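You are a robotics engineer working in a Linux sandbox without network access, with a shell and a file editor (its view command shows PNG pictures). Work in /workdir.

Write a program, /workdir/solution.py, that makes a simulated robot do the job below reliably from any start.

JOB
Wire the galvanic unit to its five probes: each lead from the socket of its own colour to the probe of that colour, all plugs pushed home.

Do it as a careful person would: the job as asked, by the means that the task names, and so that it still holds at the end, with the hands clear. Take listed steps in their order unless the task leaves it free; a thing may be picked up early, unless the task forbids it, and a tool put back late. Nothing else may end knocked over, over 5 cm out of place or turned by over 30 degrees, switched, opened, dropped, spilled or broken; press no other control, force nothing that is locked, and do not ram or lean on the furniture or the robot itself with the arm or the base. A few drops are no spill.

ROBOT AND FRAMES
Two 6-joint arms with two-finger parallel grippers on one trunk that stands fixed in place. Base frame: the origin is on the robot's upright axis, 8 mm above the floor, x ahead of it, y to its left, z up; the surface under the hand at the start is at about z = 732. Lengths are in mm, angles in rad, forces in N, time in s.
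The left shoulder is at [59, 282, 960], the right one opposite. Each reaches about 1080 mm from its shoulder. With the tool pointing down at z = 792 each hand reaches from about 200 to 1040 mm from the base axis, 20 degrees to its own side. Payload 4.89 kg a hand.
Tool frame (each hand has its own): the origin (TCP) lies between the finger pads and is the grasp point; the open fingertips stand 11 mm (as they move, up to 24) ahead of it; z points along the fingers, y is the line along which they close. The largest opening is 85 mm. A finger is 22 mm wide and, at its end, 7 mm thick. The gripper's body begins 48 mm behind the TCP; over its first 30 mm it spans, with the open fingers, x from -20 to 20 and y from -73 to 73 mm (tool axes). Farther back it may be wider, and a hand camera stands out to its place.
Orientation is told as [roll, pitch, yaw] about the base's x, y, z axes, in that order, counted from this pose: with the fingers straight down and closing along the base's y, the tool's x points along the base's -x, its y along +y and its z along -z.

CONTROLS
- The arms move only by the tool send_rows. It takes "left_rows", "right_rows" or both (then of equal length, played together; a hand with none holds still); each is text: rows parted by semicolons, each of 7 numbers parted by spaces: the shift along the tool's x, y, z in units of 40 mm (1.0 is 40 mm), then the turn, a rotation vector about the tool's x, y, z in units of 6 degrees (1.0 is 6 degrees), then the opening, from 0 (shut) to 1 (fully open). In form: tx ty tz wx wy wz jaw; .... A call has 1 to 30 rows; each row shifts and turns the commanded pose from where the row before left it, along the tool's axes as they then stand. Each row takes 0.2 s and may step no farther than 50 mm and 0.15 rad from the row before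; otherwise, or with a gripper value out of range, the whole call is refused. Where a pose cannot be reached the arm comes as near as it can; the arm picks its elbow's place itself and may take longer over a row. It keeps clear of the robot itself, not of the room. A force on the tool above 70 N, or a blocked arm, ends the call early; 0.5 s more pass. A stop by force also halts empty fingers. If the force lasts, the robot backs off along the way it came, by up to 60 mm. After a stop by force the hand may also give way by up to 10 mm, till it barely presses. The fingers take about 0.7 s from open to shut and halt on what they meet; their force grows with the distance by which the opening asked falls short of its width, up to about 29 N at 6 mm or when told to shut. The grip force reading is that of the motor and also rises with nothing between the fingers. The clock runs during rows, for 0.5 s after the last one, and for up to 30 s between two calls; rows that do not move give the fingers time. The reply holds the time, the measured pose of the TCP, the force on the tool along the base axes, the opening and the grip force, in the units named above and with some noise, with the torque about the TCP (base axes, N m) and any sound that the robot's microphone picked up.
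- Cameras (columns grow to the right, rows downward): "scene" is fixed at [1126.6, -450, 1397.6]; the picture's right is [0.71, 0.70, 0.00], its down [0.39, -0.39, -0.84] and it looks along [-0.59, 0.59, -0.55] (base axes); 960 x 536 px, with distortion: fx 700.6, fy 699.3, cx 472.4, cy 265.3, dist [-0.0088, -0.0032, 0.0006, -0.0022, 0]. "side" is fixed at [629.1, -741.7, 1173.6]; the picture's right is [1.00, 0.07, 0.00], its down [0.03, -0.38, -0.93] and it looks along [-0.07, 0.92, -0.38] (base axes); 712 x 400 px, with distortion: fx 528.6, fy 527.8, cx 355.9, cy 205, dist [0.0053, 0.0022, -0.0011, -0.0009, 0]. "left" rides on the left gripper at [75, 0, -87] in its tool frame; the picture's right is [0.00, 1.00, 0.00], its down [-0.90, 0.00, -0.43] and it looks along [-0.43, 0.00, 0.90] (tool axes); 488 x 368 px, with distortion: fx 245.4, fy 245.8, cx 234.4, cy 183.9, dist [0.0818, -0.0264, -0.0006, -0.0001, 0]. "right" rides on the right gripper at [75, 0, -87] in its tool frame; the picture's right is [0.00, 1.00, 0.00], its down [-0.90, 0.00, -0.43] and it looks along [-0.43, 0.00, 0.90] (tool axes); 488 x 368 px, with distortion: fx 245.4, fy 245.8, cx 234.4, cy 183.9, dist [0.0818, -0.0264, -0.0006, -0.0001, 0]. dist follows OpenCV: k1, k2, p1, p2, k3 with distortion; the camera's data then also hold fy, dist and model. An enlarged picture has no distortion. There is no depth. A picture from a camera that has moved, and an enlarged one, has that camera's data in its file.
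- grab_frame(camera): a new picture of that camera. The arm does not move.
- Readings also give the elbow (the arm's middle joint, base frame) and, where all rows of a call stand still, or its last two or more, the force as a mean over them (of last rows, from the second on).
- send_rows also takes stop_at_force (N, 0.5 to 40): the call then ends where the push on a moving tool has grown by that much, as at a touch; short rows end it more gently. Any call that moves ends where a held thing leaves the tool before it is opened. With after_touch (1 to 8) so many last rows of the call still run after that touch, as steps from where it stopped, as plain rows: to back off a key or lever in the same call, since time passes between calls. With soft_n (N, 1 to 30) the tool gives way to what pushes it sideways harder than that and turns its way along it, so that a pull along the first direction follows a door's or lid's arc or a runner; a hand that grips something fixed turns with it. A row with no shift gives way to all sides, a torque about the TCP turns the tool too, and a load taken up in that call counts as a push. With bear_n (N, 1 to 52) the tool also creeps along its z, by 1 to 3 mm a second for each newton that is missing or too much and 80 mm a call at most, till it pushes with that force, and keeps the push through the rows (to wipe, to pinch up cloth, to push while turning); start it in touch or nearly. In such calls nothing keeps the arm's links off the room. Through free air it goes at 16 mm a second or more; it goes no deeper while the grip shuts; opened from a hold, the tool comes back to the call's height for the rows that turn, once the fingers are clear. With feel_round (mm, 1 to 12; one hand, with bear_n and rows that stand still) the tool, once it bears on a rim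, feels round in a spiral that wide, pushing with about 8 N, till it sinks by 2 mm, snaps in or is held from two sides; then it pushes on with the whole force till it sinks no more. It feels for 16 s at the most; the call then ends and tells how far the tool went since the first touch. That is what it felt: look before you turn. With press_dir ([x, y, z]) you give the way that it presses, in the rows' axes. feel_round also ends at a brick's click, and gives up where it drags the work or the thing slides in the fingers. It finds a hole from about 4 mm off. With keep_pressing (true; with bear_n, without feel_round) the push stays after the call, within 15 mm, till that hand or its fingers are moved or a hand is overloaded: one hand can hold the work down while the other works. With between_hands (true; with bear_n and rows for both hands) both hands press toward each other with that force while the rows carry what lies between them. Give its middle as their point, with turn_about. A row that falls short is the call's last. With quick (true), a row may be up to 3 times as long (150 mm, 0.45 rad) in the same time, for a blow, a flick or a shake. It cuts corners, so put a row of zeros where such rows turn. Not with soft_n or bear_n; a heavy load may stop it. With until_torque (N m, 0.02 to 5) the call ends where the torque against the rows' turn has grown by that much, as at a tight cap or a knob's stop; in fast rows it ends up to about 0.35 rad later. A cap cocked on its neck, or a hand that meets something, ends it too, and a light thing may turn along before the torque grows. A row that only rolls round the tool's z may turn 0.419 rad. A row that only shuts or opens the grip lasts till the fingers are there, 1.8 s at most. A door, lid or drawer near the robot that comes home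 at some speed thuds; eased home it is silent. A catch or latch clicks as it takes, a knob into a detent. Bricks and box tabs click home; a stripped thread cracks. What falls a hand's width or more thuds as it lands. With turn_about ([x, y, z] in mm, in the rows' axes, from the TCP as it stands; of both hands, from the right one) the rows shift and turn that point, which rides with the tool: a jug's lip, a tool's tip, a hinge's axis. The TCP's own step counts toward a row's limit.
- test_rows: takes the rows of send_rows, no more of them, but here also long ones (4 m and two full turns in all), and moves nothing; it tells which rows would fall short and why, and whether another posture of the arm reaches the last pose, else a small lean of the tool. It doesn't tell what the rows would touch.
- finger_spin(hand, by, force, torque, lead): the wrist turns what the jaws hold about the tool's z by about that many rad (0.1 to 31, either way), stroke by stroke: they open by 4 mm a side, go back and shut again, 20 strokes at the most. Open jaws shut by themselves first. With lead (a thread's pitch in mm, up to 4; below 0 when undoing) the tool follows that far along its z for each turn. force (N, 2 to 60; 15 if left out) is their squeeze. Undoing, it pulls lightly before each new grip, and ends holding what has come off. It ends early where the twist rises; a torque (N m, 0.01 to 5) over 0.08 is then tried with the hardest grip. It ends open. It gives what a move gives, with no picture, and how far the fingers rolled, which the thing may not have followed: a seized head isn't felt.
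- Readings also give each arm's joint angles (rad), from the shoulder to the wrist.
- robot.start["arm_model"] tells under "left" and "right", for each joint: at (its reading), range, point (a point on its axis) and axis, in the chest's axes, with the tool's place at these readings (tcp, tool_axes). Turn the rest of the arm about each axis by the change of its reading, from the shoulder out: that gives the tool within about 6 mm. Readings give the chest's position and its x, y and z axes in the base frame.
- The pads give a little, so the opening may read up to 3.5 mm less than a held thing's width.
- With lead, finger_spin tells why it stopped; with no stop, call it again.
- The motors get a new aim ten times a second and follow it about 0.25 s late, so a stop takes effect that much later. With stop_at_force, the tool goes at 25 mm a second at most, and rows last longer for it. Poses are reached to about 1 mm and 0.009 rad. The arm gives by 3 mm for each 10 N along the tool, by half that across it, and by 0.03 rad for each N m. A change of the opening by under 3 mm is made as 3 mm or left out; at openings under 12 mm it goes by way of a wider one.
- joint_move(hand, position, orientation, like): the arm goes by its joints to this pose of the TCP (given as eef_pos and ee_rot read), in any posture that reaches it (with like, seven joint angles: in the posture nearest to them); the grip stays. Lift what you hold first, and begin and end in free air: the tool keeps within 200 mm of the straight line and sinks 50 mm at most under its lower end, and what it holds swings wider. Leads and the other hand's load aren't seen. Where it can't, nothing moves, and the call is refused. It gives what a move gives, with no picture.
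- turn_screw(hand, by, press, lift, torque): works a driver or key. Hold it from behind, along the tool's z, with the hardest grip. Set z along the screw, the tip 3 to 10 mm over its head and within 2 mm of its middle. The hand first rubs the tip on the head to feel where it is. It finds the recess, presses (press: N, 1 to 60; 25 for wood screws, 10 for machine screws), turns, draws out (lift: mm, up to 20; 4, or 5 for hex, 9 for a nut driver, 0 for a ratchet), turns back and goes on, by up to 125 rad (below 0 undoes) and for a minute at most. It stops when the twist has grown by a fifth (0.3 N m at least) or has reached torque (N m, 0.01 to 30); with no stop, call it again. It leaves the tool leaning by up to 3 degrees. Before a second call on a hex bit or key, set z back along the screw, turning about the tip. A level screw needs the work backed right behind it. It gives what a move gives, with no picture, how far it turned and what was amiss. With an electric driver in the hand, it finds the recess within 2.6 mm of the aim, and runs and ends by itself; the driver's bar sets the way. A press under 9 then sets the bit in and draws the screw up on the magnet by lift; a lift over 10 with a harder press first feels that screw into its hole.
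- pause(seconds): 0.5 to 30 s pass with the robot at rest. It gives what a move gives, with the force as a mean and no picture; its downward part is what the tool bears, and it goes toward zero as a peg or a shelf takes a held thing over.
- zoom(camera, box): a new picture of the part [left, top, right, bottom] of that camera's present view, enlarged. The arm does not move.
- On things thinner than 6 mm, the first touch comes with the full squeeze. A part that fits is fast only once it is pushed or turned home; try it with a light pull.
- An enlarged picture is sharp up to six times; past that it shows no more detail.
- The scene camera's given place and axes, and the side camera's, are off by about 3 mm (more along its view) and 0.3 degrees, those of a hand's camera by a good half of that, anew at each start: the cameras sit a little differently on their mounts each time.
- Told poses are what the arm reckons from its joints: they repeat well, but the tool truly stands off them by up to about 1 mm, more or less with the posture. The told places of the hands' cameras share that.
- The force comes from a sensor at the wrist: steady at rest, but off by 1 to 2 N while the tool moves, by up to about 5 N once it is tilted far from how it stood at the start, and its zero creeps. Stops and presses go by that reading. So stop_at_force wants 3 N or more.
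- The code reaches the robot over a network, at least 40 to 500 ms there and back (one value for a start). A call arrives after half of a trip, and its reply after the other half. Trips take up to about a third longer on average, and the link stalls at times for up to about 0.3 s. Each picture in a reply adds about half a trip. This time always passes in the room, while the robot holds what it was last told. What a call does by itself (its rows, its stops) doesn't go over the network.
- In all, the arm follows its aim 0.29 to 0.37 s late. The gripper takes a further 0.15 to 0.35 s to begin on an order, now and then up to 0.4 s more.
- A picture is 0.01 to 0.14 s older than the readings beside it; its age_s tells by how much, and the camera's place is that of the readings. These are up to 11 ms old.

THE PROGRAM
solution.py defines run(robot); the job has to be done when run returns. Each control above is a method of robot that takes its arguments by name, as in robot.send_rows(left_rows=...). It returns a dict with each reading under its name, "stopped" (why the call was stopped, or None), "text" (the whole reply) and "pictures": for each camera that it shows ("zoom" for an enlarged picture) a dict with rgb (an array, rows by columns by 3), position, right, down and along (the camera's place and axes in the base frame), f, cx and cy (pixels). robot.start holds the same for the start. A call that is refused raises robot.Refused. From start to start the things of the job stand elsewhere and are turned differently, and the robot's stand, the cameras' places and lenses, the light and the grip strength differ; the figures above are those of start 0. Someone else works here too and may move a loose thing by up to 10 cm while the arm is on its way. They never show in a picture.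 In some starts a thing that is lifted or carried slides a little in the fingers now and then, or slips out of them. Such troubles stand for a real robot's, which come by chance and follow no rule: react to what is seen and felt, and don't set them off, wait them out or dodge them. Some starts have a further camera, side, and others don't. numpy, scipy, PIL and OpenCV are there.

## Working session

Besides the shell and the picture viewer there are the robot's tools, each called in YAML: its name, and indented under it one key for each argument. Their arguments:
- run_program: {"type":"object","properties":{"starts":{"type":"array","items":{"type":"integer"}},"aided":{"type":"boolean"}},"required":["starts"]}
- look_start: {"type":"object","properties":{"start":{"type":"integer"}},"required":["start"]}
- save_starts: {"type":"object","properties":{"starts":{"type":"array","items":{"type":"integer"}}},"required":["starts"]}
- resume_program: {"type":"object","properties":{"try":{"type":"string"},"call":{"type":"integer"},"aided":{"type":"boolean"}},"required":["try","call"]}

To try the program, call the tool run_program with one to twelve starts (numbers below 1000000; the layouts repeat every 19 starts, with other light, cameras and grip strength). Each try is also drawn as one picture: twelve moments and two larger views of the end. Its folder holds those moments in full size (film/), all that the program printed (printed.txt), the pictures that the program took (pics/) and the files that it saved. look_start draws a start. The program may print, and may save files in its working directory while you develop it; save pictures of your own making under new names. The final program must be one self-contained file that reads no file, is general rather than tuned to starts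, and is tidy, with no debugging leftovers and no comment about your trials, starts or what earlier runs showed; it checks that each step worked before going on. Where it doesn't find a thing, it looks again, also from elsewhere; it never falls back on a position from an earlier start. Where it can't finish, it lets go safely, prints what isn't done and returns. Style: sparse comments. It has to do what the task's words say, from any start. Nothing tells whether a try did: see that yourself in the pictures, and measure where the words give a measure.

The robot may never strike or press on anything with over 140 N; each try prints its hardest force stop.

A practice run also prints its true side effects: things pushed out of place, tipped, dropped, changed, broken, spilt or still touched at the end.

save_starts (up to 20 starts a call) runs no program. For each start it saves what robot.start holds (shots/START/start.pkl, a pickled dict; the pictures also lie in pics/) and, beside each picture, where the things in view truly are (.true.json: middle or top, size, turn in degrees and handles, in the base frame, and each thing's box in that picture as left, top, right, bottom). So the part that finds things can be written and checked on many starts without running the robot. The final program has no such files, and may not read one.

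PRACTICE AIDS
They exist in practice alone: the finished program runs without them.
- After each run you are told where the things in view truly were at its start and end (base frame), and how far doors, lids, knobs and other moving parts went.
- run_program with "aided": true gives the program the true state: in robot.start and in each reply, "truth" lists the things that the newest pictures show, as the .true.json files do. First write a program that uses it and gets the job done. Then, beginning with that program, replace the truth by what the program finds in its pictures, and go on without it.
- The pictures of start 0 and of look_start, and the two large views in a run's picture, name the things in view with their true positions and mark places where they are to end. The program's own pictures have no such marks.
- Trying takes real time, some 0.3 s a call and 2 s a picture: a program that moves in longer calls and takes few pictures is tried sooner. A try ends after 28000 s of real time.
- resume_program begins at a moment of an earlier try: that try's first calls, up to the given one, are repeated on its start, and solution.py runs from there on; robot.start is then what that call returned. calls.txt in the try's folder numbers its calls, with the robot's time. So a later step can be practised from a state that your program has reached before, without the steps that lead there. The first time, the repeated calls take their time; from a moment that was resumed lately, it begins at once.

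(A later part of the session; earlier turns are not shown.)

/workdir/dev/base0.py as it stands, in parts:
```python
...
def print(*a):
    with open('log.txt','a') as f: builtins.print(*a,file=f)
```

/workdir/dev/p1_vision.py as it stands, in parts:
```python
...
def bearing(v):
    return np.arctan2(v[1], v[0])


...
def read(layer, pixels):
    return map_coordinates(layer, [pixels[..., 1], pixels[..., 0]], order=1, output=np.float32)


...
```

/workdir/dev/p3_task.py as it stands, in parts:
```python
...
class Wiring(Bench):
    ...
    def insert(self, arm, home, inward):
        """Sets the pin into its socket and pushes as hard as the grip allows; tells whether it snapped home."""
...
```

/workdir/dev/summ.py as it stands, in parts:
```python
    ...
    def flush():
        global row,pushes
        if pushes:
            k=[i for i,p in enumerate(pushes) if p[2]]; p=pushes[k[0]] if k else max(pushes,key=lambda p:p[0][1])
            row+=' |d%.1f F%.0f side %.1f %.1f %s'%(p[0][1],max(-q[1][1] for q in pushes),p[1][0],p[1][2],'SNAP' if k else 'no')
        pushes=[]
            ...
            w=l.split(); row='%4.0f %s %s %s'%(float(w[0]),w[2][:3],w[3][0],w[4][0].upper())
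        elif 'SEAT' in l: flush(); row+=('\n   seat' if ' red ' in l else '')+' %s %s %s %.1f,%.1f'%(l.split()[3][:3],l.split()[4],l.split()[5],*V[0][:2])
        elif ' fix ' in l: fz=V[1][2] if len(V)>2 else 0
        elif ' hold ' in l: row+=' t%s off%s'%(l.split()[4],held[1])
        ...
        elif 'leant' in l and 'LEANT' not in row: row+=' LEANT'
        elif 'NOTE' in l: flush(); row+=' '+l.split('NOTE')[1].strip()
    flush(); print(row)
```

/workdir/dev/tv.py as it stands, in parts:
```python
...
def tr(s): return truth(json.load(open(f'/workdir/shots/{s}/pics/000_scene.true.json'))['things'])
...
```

run_program:
  starts: [20,21,27,28,31,34]

```text
start 20: the program ran to its end; ended at 757 s after 378 calls; force stops 0; side effects: none; picture: runs/010_start20/film.png
truly, at the start (base frame, mm): yellow lead middle [822.0, -38.0, 747.0]; yellow plug middle [652.0, -213.0, 751.0], turned -45.0 degrees; yellow plug middle [993.0, 136.0, 751.0], turned 136.0 degrees; black lead middle [743.0, -72.0, 747.0]; black plug middle [573.0, -248.0, 751.0], turned 159.0 degrees; black plug middle [914.0, 101.0, 751.0], turned -51.0 degrees; red lead middle [775.0, 8.0, 747.0]; red plug middle [606.0, -168.0, 751.0], turned 136.0 degrees; red plug middle [947.0, 181.0, 751.0], turned -45.0 degrees; blue lead middle [695.0, -26.0, 747.0]; blue plug middle [525.0, -201.0, 751.0], turned -45.0 degrees; blue plug middle [866.0, 148.0, 751.0], turned 136.0 degrees; green lead middle [728.0, 54.0, 747.0]; green plug middle [558.0, -121.0, 751.0], turned 159.0 degrees; green plug middle [900.0, 227.0, 751.0], turned -51.0 degrees; galvanic unit middle [514.0, -3.0, 796.0], turned 46.0 degrees
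truly, at the end (base frame, mm): yellow lead middle [714.0, 12.0, 775.0]; yellow plug middle [528.0, -79.0, 785.0], turned -137.0 degrees; yellow plug middle [803.0, 200.0, 785.0], turned 46.0 degrees; black lead middle [781.0, 5.0, 763.0]; black plug middle [625.0, 18.0, 785.0], turned 46.0 degrees; black plug middle [770.0, 167.0, 785.0], turned 43.0 degrees; red lead middle [680.0, -51.0, 761.0]; red plug middle [495.0, -112.0, 785.0], turned 51.0 degrees; red plug middle [738.0, 134.0, 785.0], turned 44.0 degrees; blue lead middle [771.0, 44.0, 761.0]; blue plug middle [593.0, -14.0, 785.0], turned 46.0 degrees; blue plug middle [835.0, 233.0, 785.0], turned 44.0 degrees; green lead middle [734.0, -17.0, 761.0]; green plug middle [560.0, -47.0, 785.0], turned -139.0 degrees; green plug middle [706.0, 102.0, 785.0], turned 45.0 degrees; galvanic unit middle [514.0, -1.0, 796.0], turned 45.0 degrees
All plugs are home.

start 21: the program ran to its end; ended at 707 s after 411 calls; force stops 1, the hardest at 70 N; side effects: none; picture: runs/010_start21/film.png
truly, at the start (base frame, mm): yellow lead middle [833.0, -20.0, 761.0]; yellow plug middle [670.0, -202.0, 765.0], turned -43.0 degrees; yellow plug middle [996.0, 161.0, 765.0], turned 139.0 degrees; black lead middle [755.0, -58.0, 761.0]; black plug middle [593.0, -240.0, 765.0], turned 161.0 degrees; black plug middle [919.0, 123.0, 765.0], turned -49.0 degrees; red lead middle [784.0, 24.0, 761.0]; red plug middle [623.0, -160.0, 765.0], turned 139.0 degrees; red plug middle [948.0, 204.0, 765.0], turned -43.0 degrees; blue lead middle [706.0, -14.0, 761.0]; blue plug middle [543.0, -196.0, 765.0], turned -43.0 degrees; blue plug middle [869.0, 167.0, 765.0], turned 139.0 degrees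; green lead middle [735.0, 68.0, 761.0]; green plug middle [573.0, -115.0, 765.0], turned 161.0 degrees; green plug middle [899.0, 248.0, 765.0], turned -49.0 degrees; galvanic unit middle [524.0, 2.0, 810.0], turned 48.0 degrees
truly, at the end (base frame, mm): yellow lead middle [715.0, 29.0, 791.0]; yellow plug middle [531.0, -69.0, 799.0], turned -139.0 degrees; yellow plug middle [803.0, 217.0, 799.0], turned 48.0 degrees; black lead middle [784.0, 20.0, 778.0]; black plug middle [628.0, 28.0, 799.0], turned 47.0 degrees; black plug middle [772.0, 183.0, 799.0], turned -69.0 degrees; red lead middle [682.0, -36.0, 775.0]; red plug middle [497.0, -101.0, 799.0], turned 49.0 degrees; red plug middle [741.0, 148.0, 799.0], turned 47.0 degrees; blue lead middle [769.0, 61.0, 775.0]; blue plug middle [595.0, -4.0, 799.0], turned 46.0 degrees; blue plug middle [834.0, 251.0, 799.0], turned 46.0 degrees; green lead middle [737.0, -3.0, 775.0]; green plug middle [562.0, -36.0, 799.0], turned -139.0 degrees; green plug middle [711.0, 114.0, 799.0], turned 48.0 degrees; galvanic unit middle [517.0, 10.0, 810.0], turned 45.0 degrees
All plugs are home.

start 27: the program ran to its end; ended at 943 s after 582 calls; force stops 0; side effects: none; picture: runs/010_start27/film.png
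truly, at the start (base frame, mm): yellow lead middle [879.0, 4.0, 751.0]; yellow plug middle [701.0, -163.0, 755.0], turned -48.0 degrees; yellow plug middle [1058.0, 169.0, 755.0], turned 134.0 degrees; black lead middle [798.0, -27.0, 751.0]; black plug middle [621.0, -194.0, 755.0], turned 156.0 degrees; black plug middle [978.0, 138.0, 755.0], turned -54.0 degrees; red lead middle [834.0, 52.0, 751.0]; red plug middle [657.0, -116.0, 755.0], turned 134.0 degrees; red plug middle [1015.0, 216.0, 755.0], turned -48.0 degrees; blue lead middle [753.0, 22.0, 751.0]; blue plug middle [575.0, -145.0, 755.0], turned -48.0 degrees; blue plug middle [932.0, 187.0, 755.0], turned 134.0 degrees; green lead middle [789.0, 100.0, 751.0]; green plug middle [612.0, -67.0, 755.0], turned 156.0 degrees; green plug middle [969.0, 265.0, 755.0], turned -54.0 degrees; galvanic unit middle [573.0, 54.0, 800.0], turned 43.0 degrees
truly, at the end (base frame, mm): yellow lead middle [770.0, 76.0, 786.0]; yellow plug middle [584.0, -24.0, 789.0], turned 44.0 degrees; yellow plug middle [868.0, 253.0, 789.0], turned -135.0 degrees; black lead middle [841.0, 57.0, 765.0]; black plug middle [685.0, 70.0, 789.0], turned 44.0 degrees; black plug middle [835.0, 221.0, 789.0], turned 45.0 degrees; red lead middle [737.0, 7.0, 764.0]; red plug middle [551.0, -56.0, 789.0], turned 45.0 degrees; red plug middle [804.0, 188.0, 789.0], turned 45.0 degrees; blue lead middle [826.0, 100.0, 765.0]; blue plug middle [652.0, 39.0, 789.0], turned 47.0 degrees; blue plug middle [898.0, 288.0, 789.0], turned -15.0 degrees; green lead middle [794.0, 33.0, 766.0]; green plug middle [618.0, 7.0, 789.0], turned 156.0 degrees; green plug middle [772.0, 155.0, 789.0], turned 46.0 degrees; galvanic unit middle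 [574.0, 54.0, 800.0], turned 43.0 degrees
the yellow plug is not where it was seen
All plugs are home.

start 28: the program ran to its end; ended at 678 s after 410 calls; force stops 0; side effects: none; picture: runs/010_start28/film.png
truly, at the start (base frame, mm): yellow lead middle [819.0, -134.0, 748.0]; yellow plug middle [637.0, -296.0, 752.0], turned -49.0 degrees; yellow plug middle [1002.0, 27.0, 752.0], turned 132.0 degrees; black lead middle [737.0, -162.0, 748.0]; black plug middle [555.0, -325.0, 752.0], turned 154.0 degrees; black plug middle [921.0, -2.0, 752.0], turned -55.0 degrees; red lead middle [776.0, -85.0, 748.0]; red plug middle [594.0, -248.0, 752.0], turned 132.0 degrees; red plug middle [960.0, 75.0, 752.0], turned -49.0 degrees; blue lead middle [694.0, -113.0, 749.0]; blue plug middle [511.0, -274.0, 752.0], turned -49.0 degrees; blue plug middle [877.0, 48.0, 752.0], turned 132.0 degrees; green lead middle [732.0, -35.0, 748.0]; green plug middle [550.0, -197.0, 752.0], turned 154.0 degrees; green plug middle [916.0, 125.0, 752.0], turned -55.0 degrees; galvanic unit middle [515.0, -76.0, 798.0], turned 41.0 degrees
truly, at the end (base frame, mm): yellow lead middle [715.0, -76.0, 778.0]; yellow plug middle [523.0, -154.0, 786.0], turned -140.0 degrees; yellow plug middle [817.0, 105.0, 786.0], turned -144.0 degrees; black lead middle [785.0, -84.0, 762.0]; black plug middle [627.0, -63.0, 786.0], turned 42.0 degrees; black plug middle [783.0, 75.0, 786.0], turned 41.0 degrees; red lead middle [677.0, -137.0, 762.0]; red plug middle [489.0, -185.0, 786.0], turned 48.0 degrees; red plug middle [748.0, 44.0, 786.0], turned 39.0 degrees; blue lead middle [774.0, -48.0, 762.0]; blue plug middle [592.0, -93.0, 786.0], turned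 43.0 degrees; blue plug middle [851.0, 135.0, 786.0], turned 37.0 degrees; green lead middle [733.0, -107.0, 763.0]; green plug middle [558.0, -124.0, 786.0], turned -146.0 degrees; green plug middle [714.0, 14.0, 786.0], turned 41.0 degrees; galvanic unit middle [515.0, -76.0, 798.0], turned 41.0 degrees
All plugs are home.

start 31: the program ran to its end; ended at 757 s after 470 calls; force stops 0; side effects: none; picture: runs/010_start31/film.png
truly, at the start (base frame, mm): yellow lead middle [898.0, -57.0, 755.0]; yellow plug middle [741.0, -244.0, 758.0], turned -41.0 degrees; yellow plug middle [1055.0, 130.0, 758.0], turned 141.0 degrees; black lead middle [821.0, -97.0, 755.0]; black plug middle [665.0, -285.0, 758.0], turned 163.0 degrees; black plug middle [979.0, 89.0, 758.0], turned -47.0 degrees; red lead middle [848.0, -14.0, 755.0]; red plug middle [692.0, -203.0, 758.0], turned 141.0 degrees; red plug middle [1006.0, 171.0, 758.0], turned -41.0 degrees; blue lead middle [771.0, -54.0, 755.0]; blue plug middle [614.0, -242.0, 758.0], turned -41.0 degrees; blue plug middle [928.0, 132.0, 758.0], turned 141.0 degrees; green lead middle [797.0, 28.0, 755.0]; green plug middle [641.0, -160.0, 758.0], turned 163.0 degrees; green plug middle [955.0, 214.0, 758.0], turned -47.0 degrees; galvanic unit middle [588.0, -45.0, 804.0], turned 50.0 degrees
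truly, at the end (base frame, mm): yellow lead middle [783.0, -13.0, 787.0]; yellow plug middle [608.0, -121.0, 792.0], turned -133.0 degrees; yellow plug middle [860.0, 181.0, 792.0], turned 50.0 degrees; black lead middle [859.0, -6.0, 769.0]; black plug middle [697.0, -15.0, 792.0], turned -131.0 degrees; black plug middle [830.0, 145.0, 792.0], turned -129.0 degrees; red lead middle [758.0, -79.0, 769.0]; red plug middle [579.0, -156.0, 792.0], turned 53.0 degrees; red plug middle [801.0, 110.0, 792.0], turned 49.0 degrees; blue lead middle [839.0, 23.0, 768.0]; blue plug middle [668.0, -50.0, 792.0], turned 55.0 degrees; blue plug middle [889.0, 216.0, 792.0], turned -119.0 degrees; green lead middle [809.0, -43.0, 770.0]; green plug middle [638.0, -86.0, 792.0], turned -135.0 degrees; green plug middle [772.0, 74.0, 792.0], turned 50.0 degrees; galvanic unit middle [588.0, -44.0, 804.0], turned 50.0 degrees
the yellow plug is not where it was seen
All plugs are home.

start 34: the program ran to its end; ended at 771 s after 446 calls; force stops 0; side effects: none; picture: runs/010_start34/film.png
truly, at the start (base frame, mm): yellow lead middle [825.0, -70.0, 761.0]; yellow plug middle [632.0, -218.0, 765.0], turned -53.0 degrees; yellow plug middle [1020.0, 77.0, 765.0], turned 128.0 degrees; black lead middle [742.0, -93.0, 761.0]; black plug middle [549.0, -241.0, 765.0], turned 150.0 degrees; black plug middle [937.0, 54.0, 765.0], turned -60.0 degrees; red lead middle [786.0, -18.0, 761.0]; red plug middle [593.0, -167.0, 765.0], turned 128.0 degrees; red plug middle [981.0, 128.0, 765.0], turned -53.0 degrees; blue lead middle [702.0, -40.0, 761.0]; blue plug middle [508.0, -188.0, 765.0], turned -53.0 degrees; blue plug middle [897.0, 107.0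, 765.0], turned 128.0 degrees; green lead middle [746.0, 35.0, 761.0]; green plug middle [552.0, -114.0, 765.0], turned 150.0 degrees; green plug middle [941.0, 181.0, 765.0], turned -60.0 degrees; probe holder middle [764.0, 193.0, 786.0], turned 37.0 degrees
truly, at the end (base frame, mm): yellow lead middle [726.0, -3.0, 791.0]; yellow plug middle [529.0, -69.0, 799.0], turned -145.0 degrees; yellow plug middle [841.0, 168.0, 799.0], turned -148.0 degrees; black lead middle [795.0, -18.0, 775.0]; black plug middle [639.0, 15.0, 799.0], turned 39.0 degrees; black plug middle [805.0, 141.0, 799.0], turned 33.0 degrees; red lead middle [684.0, -63.0, 775.0]; red plug middle [493.0, -97.0, 799.0], turned 39.0 degrees; red plug middle [768.0, 113.0, 799.0], turned 36.0 degrees; blue lead middle [787.0, 19.0, 775.0]; blue plug middle [602.0, -13.0, 799.0], turned 39.0 degrees; blue plug middle [878.0, 196.0, 799.0], turned 32.0 degrees; green lead middle [742.0, -37.0, 776.0]; green plug middle [566.0, -41.0, 799.0], turned -147.0 degrees; green plug middle [731.0, 85.0, 799.0], turned 37.0 degrees; galvanic unit middle [527.0, 10.0, 810.0], turned 37.0 degrees
All plugs are home.
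```

```bash
cd /workdir; sed -i "s|elif 'NOTE' in l: flush(); row+=' '+l.split('NOTE')\[1\].strip()|elif 'NOTE' in l: flush(); row+=' '+re.sub(r'^d\\\\d+ ','',l.split('NOTE')[1].strip()).replace('roll ','r')|" dev/summ.py; sed -i "s/ side %.1f %.1f %s/ (%.0f,%.0f) %s/; s/'SNAP' if k/'ok' if k/" dev/summ.py; python3 - <<'E'
import re
s=open('/workdir/dev/summ.py').read()
s=s.replace("""' %s %s %s %.1f,%.1f'%(l.split()[3][:3],l.split()[4],l.split()[5],*V[0][:2])""","""' %.1f%s'%(V[0][0],'' if float(l.split()[4][1:])>0.6 and float(l.split()[5][1:])>0.8 else '(%s %s)'%(l.split()[4],l.split()[5]))""").replace("""'\\n   seat' if""","""'  SEAT' if""")
open('/workdir/dev/summ.py','w').write(s)
E
python3 dev/summ.py runs/010_start*; grep -a -c "no route" runs/010_start*/log.txt;  grep -a -h "TEXT\|refused" runs/010_start*/log.txt | cut -c1-260 | head -20
```

```text
## runs/010_start20
  22 gre u R t5 s0.35 [ 0.8 -0.3 -0.5] e1.8 r0 |d12.4 F15 (-3,1) ok
  90 gre p L t5 s0.27 [ 1.1  1.2 -1.4] e3.9 r20 |d14.6 F21 (-0,-3) ok
 164 blu p L t5 s0.31 [ 0.8  1.3 -1.3] e3.3 r20 |d13.9 F20 (2,-2) ok
 236 blu u R t5 s0.35 [ 1.9 -0.4 -0.3] e1.7 r5 |d13.3 F16 (-1,0) ok
 299 red u R t5 s0.36 [2.1 0.3 1.3] e2.5 r-5 |d9.4 F19 (2,1) no BEHIND |d11.1 F21 (0,0) ok
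 390 red p L t5 s0.29 [0.5 1.3 0.5] e5.2 r0 |d14.3 F21 (-1,1) ok
 454 bla p L t5 s0.32 [ 3.0  1.2 -0.7] e4.9 r0 |d14.8 F20 (-0,-1) ok
 526 bla u R t5 s0.35 [ 0.1 -0.5  1.1] e2.2 r0 |d12.0 F14 (-4,0) ok
 594 yel u R t5 s0.37 [ 2.1 -0.5  0.2] e1.6 r5 |d13.0 F20 (0,-2) ok
 665 yel p L t10 s0.30 [ 1.1  0.9 -0.8] e4.9 r15 |d13.6 F16 (0,1) ok  SEAT -0.0 -0.0 0.1 0.0 -0.0  SEAT 0.2 0.1 0.3 0.1 0.2
## runs/010_start21
  19 gre u R t5 s0.36 [ 1.8  0.2 -0.2] e3.4 r0 |d12.3 F19 (-1,-1) ok
  81 gre p L t5 s0.30 [ 0.3 -0.2 -1.9] e1.5 r20 |d13.8 F12 (-1,-1) ok
 144 blu p L t5 s0.30 [ 0.6 -0.1 -2.0] e1.7 r20 |d14.3 F19 (-0,1) ok
 207 blu u R t5 s0.34 [1.8 0.3 0.5] e3.2 r5 |d10.1 F19 (0,-0) no BEHIND |d8.4 F17 (1,0) ok
 280 red u R t5 s0.34 [ 2.2 -0.1  0.8] e3.8 r-5 |d12.6 F15 (-1,-1) ok
 339 red p L t5 s0.30 [-0.0 -0.2  0.1] e2.9 r0 |d14.6 F26 (-1,-2) ok
 397 bla p L t5 s0.30 [ 0.6 -0.3 -1.0] e2.7 r0 |d11.3 F23 (-0,-0) no BEHIND |d10.0 F34 (0,-4) ok
 480 bla u R t5 s0.30 [ 0.6  0.1 -0.5] e2.6 r5 |d13.4 F15 (-2,0) ok
 538 yel u R t5 s0.31 [ 1.6 -0.2  0.8] e3.3 r5 |d20.3 F18 (-1,0) no BEHIND |d10.1 F16 (-2,-0) ok
 628 yel p L t10 s0.32 [ 1.5 -0.3 -1.5] e2.4 r15 |d13.9 F19 (-0,-1) ok  SEAT 0.6 -1.6 0.5 0.5 0.3  SEAT -0.1 -0.0 -0.1 -0.3 -0.2
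## runs/010_start27
  17 gre u R t5 s0.33 [-0.8 -2.2 -0.2] e-0.1 r5 |d12.5 F15 (1,0) ok
  77 gre p L t5 s0.30 [ 1.4  0.1 -1.7] e2.0 r20 |d14.8 F21 (-1,0) ok
 143 blu p L t5 s0.29 [-0.1 -0.6 -0.7] e1.1 r0 |d14.2 F20 (-1,-2) ok
 207 blu u R t5 s0.38 [ 1.4 -2.1  0.6] e0.1 r5 |d12.4 F18 (-1,2) ok
 265 red u R t5 s0.36 [ 0.7 -2.0 -0.1] e0.0 r-5 |d14.0 F19 (-1,-0) ok
 328 red p L t5 s0.31 [ 1.1 -0.7 -1.9] e2.7 r0 |d14.7 F24 (1,-4) ok
 386 bla p L t5 s0.32 [ 0.8 -0.3 -1.2] e2.8 r15 |d15.0 F24 (-0,-2) ok
 453 bla u R t5 s0.34 [-0.1 -1.9  0.2] e0.7 r5 |d13.2 F12 (-1,-0) ok
 510 yel p L edges0.96 fetch left back 14 tilt 40 by [-280.4   93.4   -0.0] 30.00
 566 yel p L t5 s0.32 [ 0.2 -0.2 -2.8] e2.5 r5 MISS |d12.9 F20 (0,-1) no BEHIND |d22.9 F1 (-0,-1) no
 653 yel u R t5 s0.39 [ 2.1 -2.2  0.4] e-0.2 r5 |d10.8 F20 (1,-1) no BEHIND |d8.1 F21 (-0,-0) ok  SEAT 0.2 0.2 0.2 0.2 0.2  SEAT -0.2 0.0(s0.00 c0.00) 0.0 -0.1 0.0
 743 yel p L crowd16 edges0.65 edges0.45 !!yellow plug is not where it was seen
 761 yel p L crowd48 edges0.65 edges0.84 fetch left back 6 tilt 0 by [-176.7  -52.0    0.0] 60.00
 794 yel p L crowd136 fetch left back 22 tilt 0 by [-44.0  10.9  -0.0] 60.00
 824 yel p L t5 s0.34 [ 2.6 -0.5 -1.8] e2.4 r5 |d9.4 F22 (0,0) no BEHIND |d23.5 F45 (16,-5) no  SEAT 0.2 0.2 0.2 0.3 0.2  SEAT -0.2 -2.4 0.1 0.1 0.1
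## runs/010_start28
  16 gre u R t5 s0.31 [1.1 0.8 1.1] e6.6 r0 |d11.9 F15 (-2,1) ok
  71 gre p L t5 s0.32 [ 0.2  0.1 -1.2] e1.9 r20 |d13.6 F21 (0,-3) ok
 130 blu p L crowd4 t5 s0.29 [-0.1  0.4 -1.0] e1.9 r5 |d14.4 F22 (1,-2) ok
 190 blu u R t5 s0.34 [3.6 0.8 0.4] e7.0 r0 |d12.8 F20 (1,-0) ok
 244 red u R t5 s0.35 [3.8 0.8 0.6] e7.1 r-5 |d12.2 F14 (-1,0) ok
 297 red p L t5 s0.30 [ 0.0  0.1 -0.3] e2.5 r0 |d13.8 F21 (1,-4) ok
 351 bla p L t5 s0.34 [ 0.3  0.3 -1.5] e2.7 r15 |d14.8 F22 (1,-2) ok
 410 bla u R t5 s0.33 [ 1.9  0.3 -0.4] e5.9 r5 |d13.0 F20 (-1,0) ok
 467 yel u R t5 s0.35 [3.8 0.5 0.8] e6.8 r5 |d9.6 F19 (-1,1) no BEHIND |d9.2 F26 (0,-0) ok
 542 yel p L fetch right back 14 tilt 20 by [-207.7  114.5   -0.0] 0.00
 584 yel p L crowd32 t5 s0.33 [ 1.7  0.1 -1.6] e2.4 r0 |d7.7 F21 (0,1) no BEHIND |d12.2 F27 (2,0) ok  SEAT 0.3 0.2 0.2 0.1 -0.0  SEAT 0.2 0.2 0.3 0.2 0.2
## runs/010_start31
  16 gre u R t5 s0.34 [ 0.6 -0.6 -0.6] e1.2 r0 |d10.2 F20 (0,-1) no BEHIND |d9.1 F20 (1,-0) ok
  88 gre p L t5 s0.33 [-0.6 -1.9 -1.0] e-2.1 r20 |d15.0 F27 (-0,-2) ok
 149 blu p L t5 s0.33 [-0.6 -1.6 -1.5] e-2.8 r0 |d14.9 F19 (2,-1) ok
 209 blu u R t5 s0.38 [ 2.4 -1.2 -0.4] e1.4 r5 |d11.4 F21 (-0,-0) no BEHIND |d9.8 F21 (1,-0) ok
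 281 red u R t5 s0.34 [ 0.9 -1.0 -0.0] e1.8 r-5 |d13.5 F19 (-0,-1) ok
 339 red p L t5 s0.35 [-0.8 -1.7 -0.6] e-2.0 r0 |d14.9 F24 (2,-2) ok
 394 bla p L fetch left back 14 tilt 30 by [-200.4   76.7   -0.0] 0.00
 430 bla p L t5 s0.36 [ 1.0 -1.8 -1.7] e-2.1 r0 |d10.9 F18 (1,-2) no BEHIND |d18.0 F41 (2,-5) ok
 507 bla u R t5 s0.32 [ 0.1 -1.0 -0.0] e1.8 r5 |d13.8 F15 (-1,1) ok
 565 yel u R t5 s0.38 [ 2.1 -0.9  0.1] e1.4 r5 |d13.8 F19 (-2,1) ok
 622 yel p L edges0.50 !!yellow plug is not where it was seen
 640 yel p L edges0.87 fetch left back 14 tilt 30 by [-167.8  116.9    0.0] 135.00
 672 yel p L t5 s0.35 [-0.0 -1.7 -1.5] e-2.0 r0 |d15.1 F18 (-1,-1) ok  SEAT 0.0 0.0 0.0 -0.1 -0.1  SEAT 0.2 0.1 0.2 0.1 0.3
## runs/010_start34
  17 gre u R t5 s0.38 [ 1.7 -1.2 -1.8] e-2.0 r0 |d11.5 F22 (-1,1) no BEHIND |d9.7 F25 (0,-0) ok
  91 gre p L t5 s0.32 [ 0.7  0.6 -0.9] e2.2 r20 |d13.3 F14 (-0,-2) ok
 149 blu p L t5 s0.32 [ 0.7  0.5 -0.8] e2.3 r5 |d13.0 F14 (1,-0) ok
 209 blu u R t5 s0.40 [ 0.5 -1.3  0.7] e-1.7 r5 |d12.2 F12 (-2,0) ok
 265 red u R t5 s0.36 [-0.5 -1.3  0.4] e-1.8 r-5 |d11.5 F19 (-0,0) no BEHIND |d8.4 F22 (0,0) ok
 339 red p L t5 s0.32 [ 0.7  0.9 -0.2] e2.7 r0 |d13.2 F20 (2,-2) ok
 396 bla p L t15 s0.38 [1.3 0.5 0.6] e2.6 r5 |d13.5 F20 (0,-1) ok
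 458 bla u R t5 s0.35 [-1.0 -1.1  0.0] e-1.6 r5 |d9.8 F21 (-4,1) no BEHIND |d9.2 F22 (-0,-0) ok
 537 yel u R t5 s0.38 [ 0.4 -1.2 -0.1] e-2.1 r5 |d9.7 F20 (0,0) no BEHIND |d10.2 F24 (0,-0) ok
 612 yel p L fetch right back 14 tilt 20 by [-204.9  108.9    0.0] 0.00
 657 yel p L crowd4 t5 s0.32 [ 0.2  0.8 -1.9] e2.5 r5 MISS |d8.9 F20 (-2,-7) no BEHIND |d11.6 F24 (-1,0) ok  SEAT 0.2 0.2 0.3 0.3 0.3  SEAT 0.2 0.2 0.3 0.2 0.3
runs/010_start20/log.txt:0
runs/010_start21/log.txt:0
runs/010_start27/log.txt:0
runs/010_start28/log.txt:0
runs/010_start31/log.txt:0
runs/010_start34/log.txt:0
 626.0 TEXT right stops so far: 1, the hardest at 70 N
 628.2 TEXT left stops so far: 1, the hardest at 70 N
 632.7 TEXT right stops so far: 1, the hardest at 70 N
 638.8 TEXT left stops so far: 1, the hardest at 70 N
 641.5 TEXT left stops so far: 1, the hardest at 70 N
 643.0 TEXT left stops so far: 1, the hardest at 70 N
 646.3 TEXT left stops so far: 1, the hardest at 70 N
 647.3 TEXT left stops so far: 1, the hardest at 70 N
 648.9 TEXT left stops so far: 1, the hardest at 70 N
 650.5 TEXT left stops so far: 1, the hardest at 70 N
 654.7 TEXT left stops so far: 1, the hardest at 70 N
 660.0 TEXT right stops so far: 1, the hardest at 70 N
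 661.0 TEXT right stops so far: 1, the hardest at 70 N
 663.6 TEXT right stops so far: 1, the hardest at 70 N
 666.4 TEXT right stops so far: 1, the hardest at 70 N
 670.4 TEXT left stops so far: 1, the hardest at 70 N
 688.4 TEXT left stops so far: 1, the hardest at 70 N
 690.6 TEXT right stops so far: 1, the hardest at 70 N
 694.0 TEXT right stops so far: 1, the hardest at 70 N
 698.7 TEXT left stops so far: 1, the hardest at 70 N
```

save_starts:
  starts: [40,41,42,43,44,45,46,47,48,49,50,51,52,53,54,55,56,57,58,59]

```text
shots/40: start.pkl, pics/000_scene.true.json, pics/000_right.true.json, pics/000_left.true.json, pics/000_side.true.json
shots/41: start.pkl, pics/000_scene.true.json, pics/000_right.true.json, pics/000_left.true.json, pics/000_side.true.json
shots/42: start.pkl, pics/000_scene.true.json, pics/000_right.true.json, pics/000_left.true.json, pics/000_side.true.json
shots/43: start.pkl, pics/000_scene.true.json, pics/000_right.true.json, pics/000_left.true.json, pics/000_side.true.json
shots/44: start.pkl, pics/000_scene.true.json, pics/000_right.true.json, pics/000_left.true.json, pics/000_side.true.json
shots/45: start.pkl, pics/000_scene.true.json, pics/000_right.true.json, pics/000_left.true.json, pics/000_side.true.json
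shots/46: start.pkl, pics/000_scene.true.json, pics/000_right.true.json, pics/000_left.true.json, pics/000_side.true.json
shots/47: start.pkl, pics/000_scene.true.json, pics/000_right.true.json, pics/000_left.true.json, pics/000_side.true.json
shots/48: start.pkl, pics/000_scene.true.json, pics/000_right.true.json, pics/000_left.true.json, pics/000_side.true.json
shots/49: start.pkl, pics/000_scene.true.json, pics/000_right.true.json, pics/000_left.true.json, pics/000_side.true.json
shots/50: start.pkl, pics/000_scene.true.json, pics/000_right.true.json, pics/000_left.true.json, pics/000_side.true.json
shots/51: start.pkl, pics/000_scene.true.json, pics/000_right.true.json, pics/000_left.true.json, pics/000_side.true.json
shots/52: start.pkl, pics/000_scene.true.json, pics/000_right.true.json, pics/000_left.true.json, pics/000_side.true.json
shots/53: start.pkl, pics/000_scene.true.json, pics/000_right.true.json, pics/000_left.true.json, pics/000_side.true.json
shots/54: start.pkl, pics/000_scene.true.json, pics/000_right.true.json, pics/000_left.true.json, pics/000_side.true.json
shots/55: start.pkl, pics/000_scene.true.json, pics/000_right.true.json, pics/000_left.true.json, pics/000_side.true.json
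shots/56: start.pkl, pics/000_scene.true.json, pics/000_right.true.json, pics/000_left.true.json, pics/000_side.true.json
shots/57: start.pkl, pics/000_scene.true.json, pics/000_right.true.json, pics/000_left.true.json, pics/000_side.true.json
shots/58: start.pkl, pics/000_scene.true.json, pics/000_right.true.json, pics/000_left.true.json, pics/000_side.true.json
shots/59: start.pkl, pics/000_scene.true.json, pics/000_right.true.json, pics/000_left.true.json, pics/000_side.true.json
```

```bash
cd /workdir; cat > dev/poses.py <<'E'
import sys,os; sys.path.insert(0,'/workdir/dev')
from tv import *
a,b=map(int,sys.argv[1:3]); line=''
for s in sorted(map(int,os.listdir('/workdir/shots'))):
    if a<=s<=b:
        try: O,u,v,pl=tr(s); C=O-150*u; line+='%d:%.0f,%.0f,%.0f°%s  '%(s,C[0],C[1],np.degrees(bearing(u)),'' if len(pl)==10 else '?')
        except Exception as e: line+='%d:?  '%s
print(line)
E
python3 dev/poses.py 0 99; awk '$1>560 && $1<630' runs/010_start21/log.txt | cut -c1-200 | grep -av "stops so far"; grep -a "hardest at" runs/010_start21/log.txt | head -2 | cut -c1-400;  awk '$1>508 && $1<655' runs/010_start27/log.txt | cut -c1-330
```

```text
0:600,146,44°  1:618,105,46°  2:673,-74,138°  3:641,91,45°  4:600,203,45°  5:612,114,48°  6:578,104,43°  7:647,156,52°  8:683,156,43°  9:426,460,86°  10:585,216,46°  11:597,118,42°  12:684,70,50°  13:607,115,51°  14:637,23,42°  15:645,101,37°  16:675,93,51°  17:632,204,53°  18:621,183,49°  19:600,146,44°  40:673,-74,138°  41:641,91,45°  42:600,203,45°  43:612,114,48°  44:578,104,43°  45:647,156,52°  46:683,156,43°  47:626,24,41°  48:585,216,46°  49:597,118,42°  50:684,70,50°  51:607,115,51°  52:435,466,87°  53:645,101,37°  54:675,93,51°  55:632,204,53°  56:621,183,49°  57:600,146,44°  58:618,105,46°  59:673,-74,138°  
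 563.5   - r 15 [565.2 -94.4 863.2] err [-0.0  0.3  0.3] F [ 0.1 -0.9 -0.7] w 11.90 
 563.5 d057 fix unit [563.2 -31.6 762.5] 48.05 sup 2.93 2.50 moved [ 1.2 -0.1  3.4] eye [-37.1  23.7 194.5]
 567.5   - l 12 [443.6 -47.0 911.7] err [ 0.6 -0.1 -0.4] F [0.8 0.0 2.4] w 0.00 
 568.5   - l 1 [443.6 -47.0 896.7] err [ 0.9 -0.2 -0.2] F [0.8 0.3 1.7] w 0.00 
 571.0   - l 11 [443.6 -47.0 876.7] err [0.6 0.1 9.2] F [0.9 0.0 2.5] w 0.00 STOP
 571.0 press left [-91.1  78.3 127.6] z [-0.1 -0.4 -0.9] met -0.82
 573.8   - l 10 [443.6 -47.0 885.9] err [ 0.1  0.7 -0.4] F [-7.5  6.7 41.2] w 0.00 
 573.8 d058 fix unit [563.1 -32.1 762.4] 48.03 sup 2.98 2.50 moved [-0.1 -0.6  3.3] eye [-37.4  24.5 195.1]
 573.8 NOTE d059 t5 s0.31 [ 1.6 -0.2  0.8] e3.3
 573.8 NOTE roll 5
 577.7   - r 7 [566.7 -95.1 818.0] err [ 0.1 -0.4 -0.1] F [-0.3 -0.5 -0.4] w 11.90 
 581.1   . cmd 9.7 at [0.2 7.1 0.8] F [ 0.1 -7.6  0.2] w 11.90 
 583.0   . cmd 11.9 at [0.0 7.9 0.9] F [ -0.1 -11.3  -0.3] w 11.90 
 584.8   . cmd 14.1 at [0.2 8.6 1.2] F [ -0.2 -14.5  -0.8] w 11.90 
 606.7 NOTE BEHIND
 626.0   - r 4 [577.9 -99.3 868.0] err [-0.2 -0.5  0.6] F [-0.1 -0.9 -0.7] w 22.80 
 628.2   - l 7 [443.7 -46.3 940.5] err [-0.3  0.4 -0.4] F [ 0.4 -0.3  1.5] w 0.00 
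 628.2 ===== yellow probe left
 586.1   . cmd 16.3 at [0.2 9.8 1.4] F [ -0.7 -17.5  -0.8] w 11.90 STOP stops so far: 1, the hardest at 70 N stopped in row 4 (left hand): the force on the tool passed its limit at 70 N (the readings are from after the stop); the commanded pose is now the measured one
 587.9   . cmd 12.0 at [0.2 9.8 1.6] F [-0.6 -5.6 -0.3] w 11.90  stops so far: 1, the hardest at 70 N
 509.8   - l 7 [588.4 104.4 930.2] err [  0.8  -1.4 -23.0] F [ 0.2 -0.4 -0.7] w 0.00 
 509.8 ===== yellow probe left
 515.7   - r 19 [ 446.4 -316.5 1078.9] err [ 1.5 -0.7  0.9] F [ 0.3  1.0 -0.9] w 22.60 
 521.5   - l 24 [922.7 144.5 935.2] err [ 0.1 -0.8 -1.0] F [ 1.3 -0.2 -1.1] w 85.00 
 521.5 d054 fix probe [829.6 219.1 753.4] 42.80 sup 1.56 2.34 moved [ 0.3 -2.0  4.6] eye [  66.9 -118.8  285.2]
 521.5 d055 overview
 524.9   - l 3 [841.5 151.1 935.2] err [-0.1  0.3 -0.2] F [ 0.8  0.4 -0.4] w 85.00 
 524.9 d056 fix probe [828.8 220.6 751.0] 42.96 sup 3.70 4.10 moved [ 0.7 -0.3  2.1] eye [ 11.7 -59.3 288.1]
 524.9 d057 overview
 528.0   - l 6 [738.7  55.1 935.2] err [-0.2  0.2  0.0] F [ 0.4  0.3 -0.6] w 85.00 
 528.0 d058 fix probe [828.7 219.7 752.8] 43.15 sup 1.56 2.00 moved [ 0.0 -0.9  3.9] eye [-128.8  -59.0  286.9]
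 528.0 d059 overview
 532.0   - l 10 [958.9 259.8 935.2] err [-0.1 -0.1 -1.1] F [ 1.3 -0.2 -0.6] w 85.00 
 532.0 d060 fix probe [829.0 220.1 750.7] 42.90 sup 1.92 2.60 moved [ 0.5 -0.8  1.8] eye [171.8 -59.5 287.6]
 532.0 d061 overview
 535.5   - l 10 [724.2  42.4 935.2] err [ 0.4 -0.1 -0.1] F [ 0.9  0.4 -0.9] w 85.00 
 535.5 d062 fix probe [828.7 220.1 751.5] 42.99 sup 1.34 2.00 moved [ 0.3 -0.7  2.6] eye [-147.9  -58.2  287.8]
 535.5 d063 overview
 538.7   - l 7 [909.9  12.4 919.2] err [-0.1  0.4 -0.3] F [ 2.3 -0.2 -1.6] w 85.00 
 538.7 d064 overview [1068.5  178.5  754.8] 42.26 s 1.25
 538.7 crowding 0 at [ 148.0 -194.2    5.9] 359.45
 541.3   - l 5 [887.5  57.4 935.2] err [ 0.1 -0.8 -0.4] F [ 1.2 -0.3 -0.4] w 85.00 
 541.3 d065 fix probe [828.5 220.7 750.0] 42.99 sup 2.95 4.02 moved [ 0.6 -0.1  1.1] eye [ -19.0 -160.1  289.1]
 544.6   - l 7 [996.8 143.9 833.8] err [0.4 1.0 0.7] F [ 3.5 -0.5 -2.0] w 23.00 
 544.6 NOTE edges0.96
 544.6 d066 hover [1068.0  177.6  754.8] 42.99 s 1.25
 544.6 NOTE fetch left back 14 tilt 40 by [-280.4   93.4   -0.0] 30.00
 547.1   - l 4 [1027.4  153.3  794.5] err [-0.1  0.5  0.0] F [ 3.9 -0.1 -1.8] w 23.00 
 550.7   - l 27 [1042.0  160.3  759.5] err [ 0.2  0.4 16.2] F [ 3.5 -0.5  0.1] w 23.00 STOP
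 550.7 touch left 749.12 level 748.88
 551.7   - l 1 [1042.0  160.3  776.4] err [ 0.2  0.4 -0.7] F [ 3.6 -0.4 -0.5] w 23.00 
 553.1   - l 1 [1042.0  160.3  776.4] err [-0.1  0.5  0.1] F [ 3.5 -0.6 -0.9] w 11.70 
 554.9   - l 5 [988.4 134.4 846.4] err [-0.0 -0.2 -0.2] F [ 3.8 -0.3 -0.9] w 11.70 
 558.3   - l 12 [744.2  -3.9 835.5] err [ 0.2  0.5 -0.8] F [ 2.7  0.6 -2.5] w 11.70 
 559.9   - l 4 [762.3  22.8 797.5] err [ 0.1  0.5 -0.1] F [ 2.2  0.5 -1.7] w 11.70 
 562.9   - l 11 [772.8  38.3 777.0] err [ 0.3  0.3 -0.4] F [ 2.1  0.1 -1.6] w 11.70 
 564.2   - l 1 [772.8  38.3 777.0] err [ 0.4  0.1 -1.0] F [ 2.2  0.2 -1.4] w 22.60 
 565.8   - l 4 [744.2  -3.9 837.0] err [ 0.1  0.9 -1.4] F [ 3.5  0.1 -2.4] w 22.60 
 565.8 ===== yellow probe left
 568.8   - l 9 [922.7 144.5 935.2] err [ 0.0  0.1 -0.8] F [ 0.6  0.0 -1.4] w 85.00 
 568.8 d067 fix probe [829.5 219.2 753.0] 42.82 sup 1.54 2.35 moved [ 0.3 -1.9  4.2] eye [  66.7 -118.0  285.7]
 568.8 d068 overview
 571.9   - l 3 [841.5 151.1 935.2] err [ 0.4 -0.0  0.8] F [ 0.6 -0.6  0.3] w 85.00 
 571.9 d069 fix probe [828.7 220.5 750.8] 42.93 sup 3.59 4.16 moved [ 0.5 -0.3  1.9] eye [ 12.0 -59.4 288.3]
 571.9 d070 overview
 575.1   - l 6 [738.7  55.1 935.2] err [-0.3  0.1  0.0] F [ 1.1 -0.1 -0.7] w 85.00 
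 575.1 d071 fix probe [828.8 220.0 752.5] 43.13 sup 1.56 2.00 moved [ 0.3 -0.8  3.6] eye [-128.6  -58.8  286.8]
 575.1 d072 overview [789.8  67.5 754.8] 63.93 s 1.50
 575.1 crowding 0 at [-131.9  -86.1    5.9] 21.13
 578.0   - l 5 [777.1  41.6 833.8] err [-0.3  0.0 -0.3] F [ 0.1 -0.2 -0.1] w 23.00 
 578.0 d073 hover [788.5  67.4 754.8] 62.06 s 1.50
 579.5   - l 2 [776.6  45.0 792.8] err [ 0.5  0.6 -0.1] F [-0.2 -0.8 -0.2] w 23.00 
 583.0   - l 25 [777.4  46.5 757.8] err [ 0.6 -0.3 15.7] F [-0.1 -0.4  0.0] w 23.00 STOP
 583.0 touch left 748.62 level 748.88
 584.0   - l 1 [777.4  46.5 774.2] err [ 0.6 -0.3 -0.7] F [ 0.0 -0.6 -0.4] w 23.00 
 585.3   - l 1 [777.4  46.5 774.2] err [ 0.5 -0.6  0.3] F [-0.0 -0.5 -0.7] w 11.70 
 586.9   - l 4 [774.5  41.1 844.2] err [ 0.1 -0.3  0.0] F [ 0.6  0.3 -1.1] w 11.70 
 590.5   - l 12 [892.9 220.6 853.1] err [-1.0  0.6 -0.0] F [-0.9  0.3  0.2] w 11.70 
 590.5 d074 fix probe [828.9 220.4 750.8] 42.97 sup 4.23 4.75 moved [ 0.6 -0.5  2.1] eye [ 55.0  24.4 195.8]
 598.2   - r 30 [782.1 243.4 851.2] err [-0.0 -0.7 -1.0] F [ 0.2 -1.7 -0.8] w 0.00 
 599.4   - r 2 [786.7 251.1 848.1] err [ 0.2 -1.1 -0.6] F [ 0.8 -1.1 -0.9] w 0.00 
 600.4   - r 1 [786.7 251.1 833.1] err [ 0.4 -0.9  0.1] F [ 0.8 -1.6 -1.2] w 0.00 
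 603.0   - r 11 [786.7 251.1 813.1] err [ 0.4 -0.9  9.2] F [ 1.2 -0.3 -0.5] w 0.00 STOP
 603.0 press right [-9.7 51.0 74.4] z [ 0.6 -0.0 -0.8] met -0.78
 605.8   - r 10 [786.7 251.1 822.3] err [-0.3 -1.4 -0.6] F [-6.1 -7.6 35.7] w 0.00 
 605.8 d075 fix probe [828.8 220.3 751.2] 42.91 sup 4.38 4.78 moved [ 0.1 -0.2  2.5] eye [ 53.6  24.9 197.3]
 605.8 NOTE d076 t5 s0.32 [ 0.2 -0.2 -2.8] e2.5
 605.8 NOTE roll 5
 609.8   - l 7 [893.3 220.7 805.9] err [-0.2  0.1 -0.6] F [-0.4  0.3 -0.1] w 11.70 
 612.6   . cmd 9.4 at [0.1 1.0 0.6] F [ 0.4 -1.1  0.4] w 11.70 STOP
 612.6 MISS
 619.5   . cmd 1.0 at [ 1.2 12.7 -6.7] F [-0.1 -6.9 -0.6] w 11.70 STOP the left tool went since the first touch: [-7.2, 9.2, -7.3] stopped in row 5 (left hand): it sank and bears again, or is held from two sides; the commanded pose is now the measured one
 621.2   . cmd 14.9 at [ 1.0 12.8 -6.5] F [ 0.1 -7.8 -1.5] w 11.70 
 623.0   . cmd 17.1 at [ 0.8 12.9 -6.4] F [  0.4 -13.6  -0.6] w 11.70 
 624.8   . cmd 19.3 at [ 0.5 12.8 -6.1] F [  1.0 -19.6  -1.3] w 11.70 
 626.6   . cmd 14.5 at [ 0.5 12.7 -6.4] F [ 0.4 -8.2 -0.4] w 11.70 
 628.2   . cmd 12.9 at [ 1.0 12.5 -6.5] F [-0.7 -2.8 -1.4] w 11.70 
 629.6   . cmd 12.9 at [ 0.9 12.9 -5.9] F [-0.1 -0.6 -0.9] w 23.00 
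 631.8   . cmd -11.4 at [ -0.4 -10.9  -0.1] F [-0.2  0.6  0.2] w 23.00 
 631.8 NOTE BEHIND
 633.2   . cmd 5.0 at [-0.6  5.1 -0.5] F [-0.1 -0.1  0.2] w 0.00 
 635.0   . cmd 7.2 at [ 0.3  7.5 -0.1] F [-0.8 -0.6  0.2] w 0.00 
 636.8   . cmd 9.4 at [-0.1  9.6 -0.3] F [-0.7 -0.5 -0.3] w 0.00 
 638.5   . cmd 11.6 at [-0.1 11.9 -0.1] F [-0.4 -0.3 -0.5] w 0.00 
 640.3   . cmd 13.8 at [-0.4 13.8  0.0] F [-0.1 -0.7 -0.1] w 0.00 
 642.1   . cmd 16.0 at [-0.3 16.1  0.4] F [-0.2 -0.4  0.0] w 0.00 
 643.9   . cmd 18.2 at [ 0.2 18.4  0.6] F [-0.3 -1.0 -0.7] w 0.00 
 645.7   . cmd 20.4 at [ 0.1 20.3  0.0] F [ 0.4 -1.1 -0.4] w 0.00 
 647.5   . cmd 22.6 at [-0.1 22.9  0.2] F [-0.1 -0.9 -0.6] w 0.00 
 649.1   . cmd 22.6 at [-0.2 22.4  0.1] F [ 0.3 -0.8 -0.6] w 22.60 
 650.7   - l 4 [899.4 220.6 855.9] err [-0.2 -0.3 -0.4] F [-1.3 -0.2  0.4] w 22.60 
 652.9   - r 7 [786.4 249.7 876.7] err [  2.4   1.8 -34.7] F [ 1.1 -1.6 -1.0] w 0.00 
 652.9 ===== yellow unit right
```

```bash
cd /workdir; awk '$1>850 && $1<915' runs/010_start27/log.txt | grep -a "  \. \|press\|NOTE" | cut -c1-100;  awk '$1>455 && $1<505' runs/010_start31/log.txt | grep -a "  \. \|press\|NOTE" | cut -c1-100 | tail -14; grep -a -B2 -A4 MISS runs/010_start34/log.txt | cut -c1-200; ls runs/010_start27/*.jpg | tail -42 | head -30 | xargs -n1 basename | tr '\n' ' '
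```

```text
 864.4 press right [-9.7 51.0 74.4] z [ 0.6 -0.0 -0.8] met -1.18
 867.2 NOTE d121 t5 s0.34 [ 2.6 -0.5 -1.8] e2.4
 867.2 NOTE roll 5
 874.7   . cmd 9.2 at [-0.3  7.2  1.0] F [ 0.7 -8.2  1.4] w 11.70 
 876.5   . cmd 11.4 at [-0.1  8.2  1.3] F [  0.6 -10.7   0.3] w 11.70 
 878.2   . cmd 13.6 at [-0.1  8.4  1.3] F [  1.2 -16.3  -0.5] w 11.70 
 880.0   . cmd 15.8 at [-0.1  8.6  1.4] F [  1.9 -22.3  -1.0] w 11.70 
 882.0   . cmd 10.2 at [-0.1  8.9  0.6] F [ 0.0 -5.1  1.0] w 11.70 
 884.2   . cmd 10.2 at [-0.2  9.4  0.2] F [ 0.3 -1.4  0.4] w 23.80 
 886.0   . cmd -9.2 at [-0.2 -8.6 -0.5] F [ 0.5  0.1 -0.2] w 23.80 
 886.0 NOTE BEHIND
 887.6   . cmd 5.0 at [ 0.5  5.7 -0.7] F [-0.0  1.6 -0.2] w 7.00 
 889.4   . cmd 7.2 at [ 0.2  5.9 -0.3] F [ 0.9 -4.8 -0.1] w 7.00 
 891.2   . cmd 9.4 at [ 0.2  5.9 -0.1] F [  1.8 -11.9  -0.2] w 7.00 
 893.0   . cmd 11.6 at [0.1 6.1 0.1] F [  2.6 -18.3  -0.2] w 7.00 
 894.8   . cmd 13.8 at [-0.1  6.3  0.2] F [  5.9 -25.1  -0.2] w 7.00 
 896.6   . cmd 16.0 at [0.1 6.8 0.3] F [  5.9 -29.4  -0.3] w 7.40 
 898.4   . cmd 18.2 at [0.0 7.8 0.4] F [  6.9 -33.5  -0.2] w 7.40 
 900.1   . cmd 20.4 at [0.0 8.1 0.4] F [  7.0 -38.8   0.0] w 7.40 
 901.9   . cmd 22.6 at [ 0.3 11.1  0.1] F [  6.8 -36.5   0.3] w 7.40 
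 903.7   . cmd 24.8 at [-0.1 12.8 -0.2] F [  5.6 -38.7  -1.2] w 7.40 
 905.5   . cmd 27.0 at [ 0.9 14.7 -0.3] F [  7.7 -39.9  -1.8] w 7.40 
 907.3   . cmd 29.2 at [ 2.7 19.0 -0.5] F [ 12.1 -35.3  -1.8] w 7.40 
 909.1   . cmd 31.4 at [ 2.6 19.3 -0.4] F [ 13.8 -42.1  -2.2] w 7.40 
 910.9   . cmd 33.6 at [ 2.9 20.7 -0.6] F [ 14.5 -45.3  -2.7] w 7.40 
 912.7   . cmd 35.8 at [ 3.7 23.5 -1.0] F [ 16.3 -43.6  -4.7] w 7.40 
 481.5   . cmd 7.2 at [0.2 6.3 0.3] F [ 0.6 -3.8 -0.4] w 6.30 
 483.2   . cmd 9.4 at [-0.0  6.3  0.8] F [  1.7 -10.8  -0.3] w 6.30 
 484.9   . cmd 11.6 at [-0.0  6.5  1.1] F [  0.8 -16.3  -0.3] w 6.30 
 486.5   . cmd 13.8 at [0.1 6.8 1.8] F [  0.5 -21.9  -0.4] w 6.30 
 488.2   . cmd 16.0 at [0.1 7.0 1.9] F [  1.7 -29.9  -0.4] w 6.30 
 489.9   . cmd 18.2 at [0.0 7.2 1.9] F [  1.5 -35.2  -5.1] w 6.30 
 491.6   . cmd 20.4 at [-0.2  9.0  2.1] F [  4.5 -39.5  -4.4] w 6.70 
 493.2   . cmd 22.6 at [-0.2 10.6  2.1] F [  4.1 -40.0  -3.6] w 7.10 
 494.9   . cmd 24.8 at [-0.4 12.3  2.1] F [  3.8 -40.6  -3.3] w 7.60 
 496.6   . cmd 27.0 at [ 0.1 18.0  0.8] F [  1.8 -30.6  -4.7] w 7.60  heard: snap
 498.3   . cmd 29.6 at [ 0.1 18.4  1.0] F [  5.0 -39.6  -7.2] w 7.60 
 500.6   . cmd 18.8 at [-0.0 18.0  0.2] F [ 0.6 -8.0 -1.7] w 7.60 
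 502.1   . cmd 17.4 at [ 0.1 17.8 -0.2] F [-0.4 -2.4 -0.2] w 7.60 
 503.3   . cmd 17.4 at [ 0.2 18.4  0.2] F [-0.5 -1.4 -0.2] w 23.10 
 700.4   - l 7 [861.6 143.7 818.9] err [ 0.1  0.2 -0.6] F [-0.4  0.2  0.6] w 11.50 
 703.6   . cmd 9.4 at [-0.2  3.6  2.2] F [  0.8 -17.1   0.4] w 11.50 STOP
 703.6 MISS
 721.0   . cmd 3.6 at [-1.1  8.6 -1.1] F [ 0.1 -8.6 -0.8] w 11.50  the left tool went since the first touch: [-3.5, 3.4, -3.2]
 722.7   . cmd 10.8 at [-1.1  8.6 -1.1] F [ -2.7 -14.2  -5.2] w 11.50 
 724.5   . cmd 13.0 at [-1.0  8.9 -1.0] F [ -1.8 -20.3  -6.6] w 11.50 
 726.5   . cmd 7.9 at [-0.9  8.7 -1.3] F [-3.4 -5.0 -4.4] w 11.50 
d092_seated.jpg d093_seated.jpg d094_seated.jpg d095_probe.jpg d096_overview.jpg d097_probe.jpg d098_hover.jpg d099_hover.jpg d100_trouble.jpg d101_probe.jpg d102_overview.jpg d103_probe.jpg d104_hover.jpg d105_hover.jpg d106_probe.jpg d107_overview.jpg d108_probe.jpg d109_overview.jpg d110_probe.jpg d111_hover.jpg d112_probe.jpg d113_overview.jpg d114_probe.jpg d115_overview.jpg d116_probe.jpg d117_overview.jpg d118_hover.jpg d119_probe.jpg d120_probe.jpg d121_held.jpg 
```

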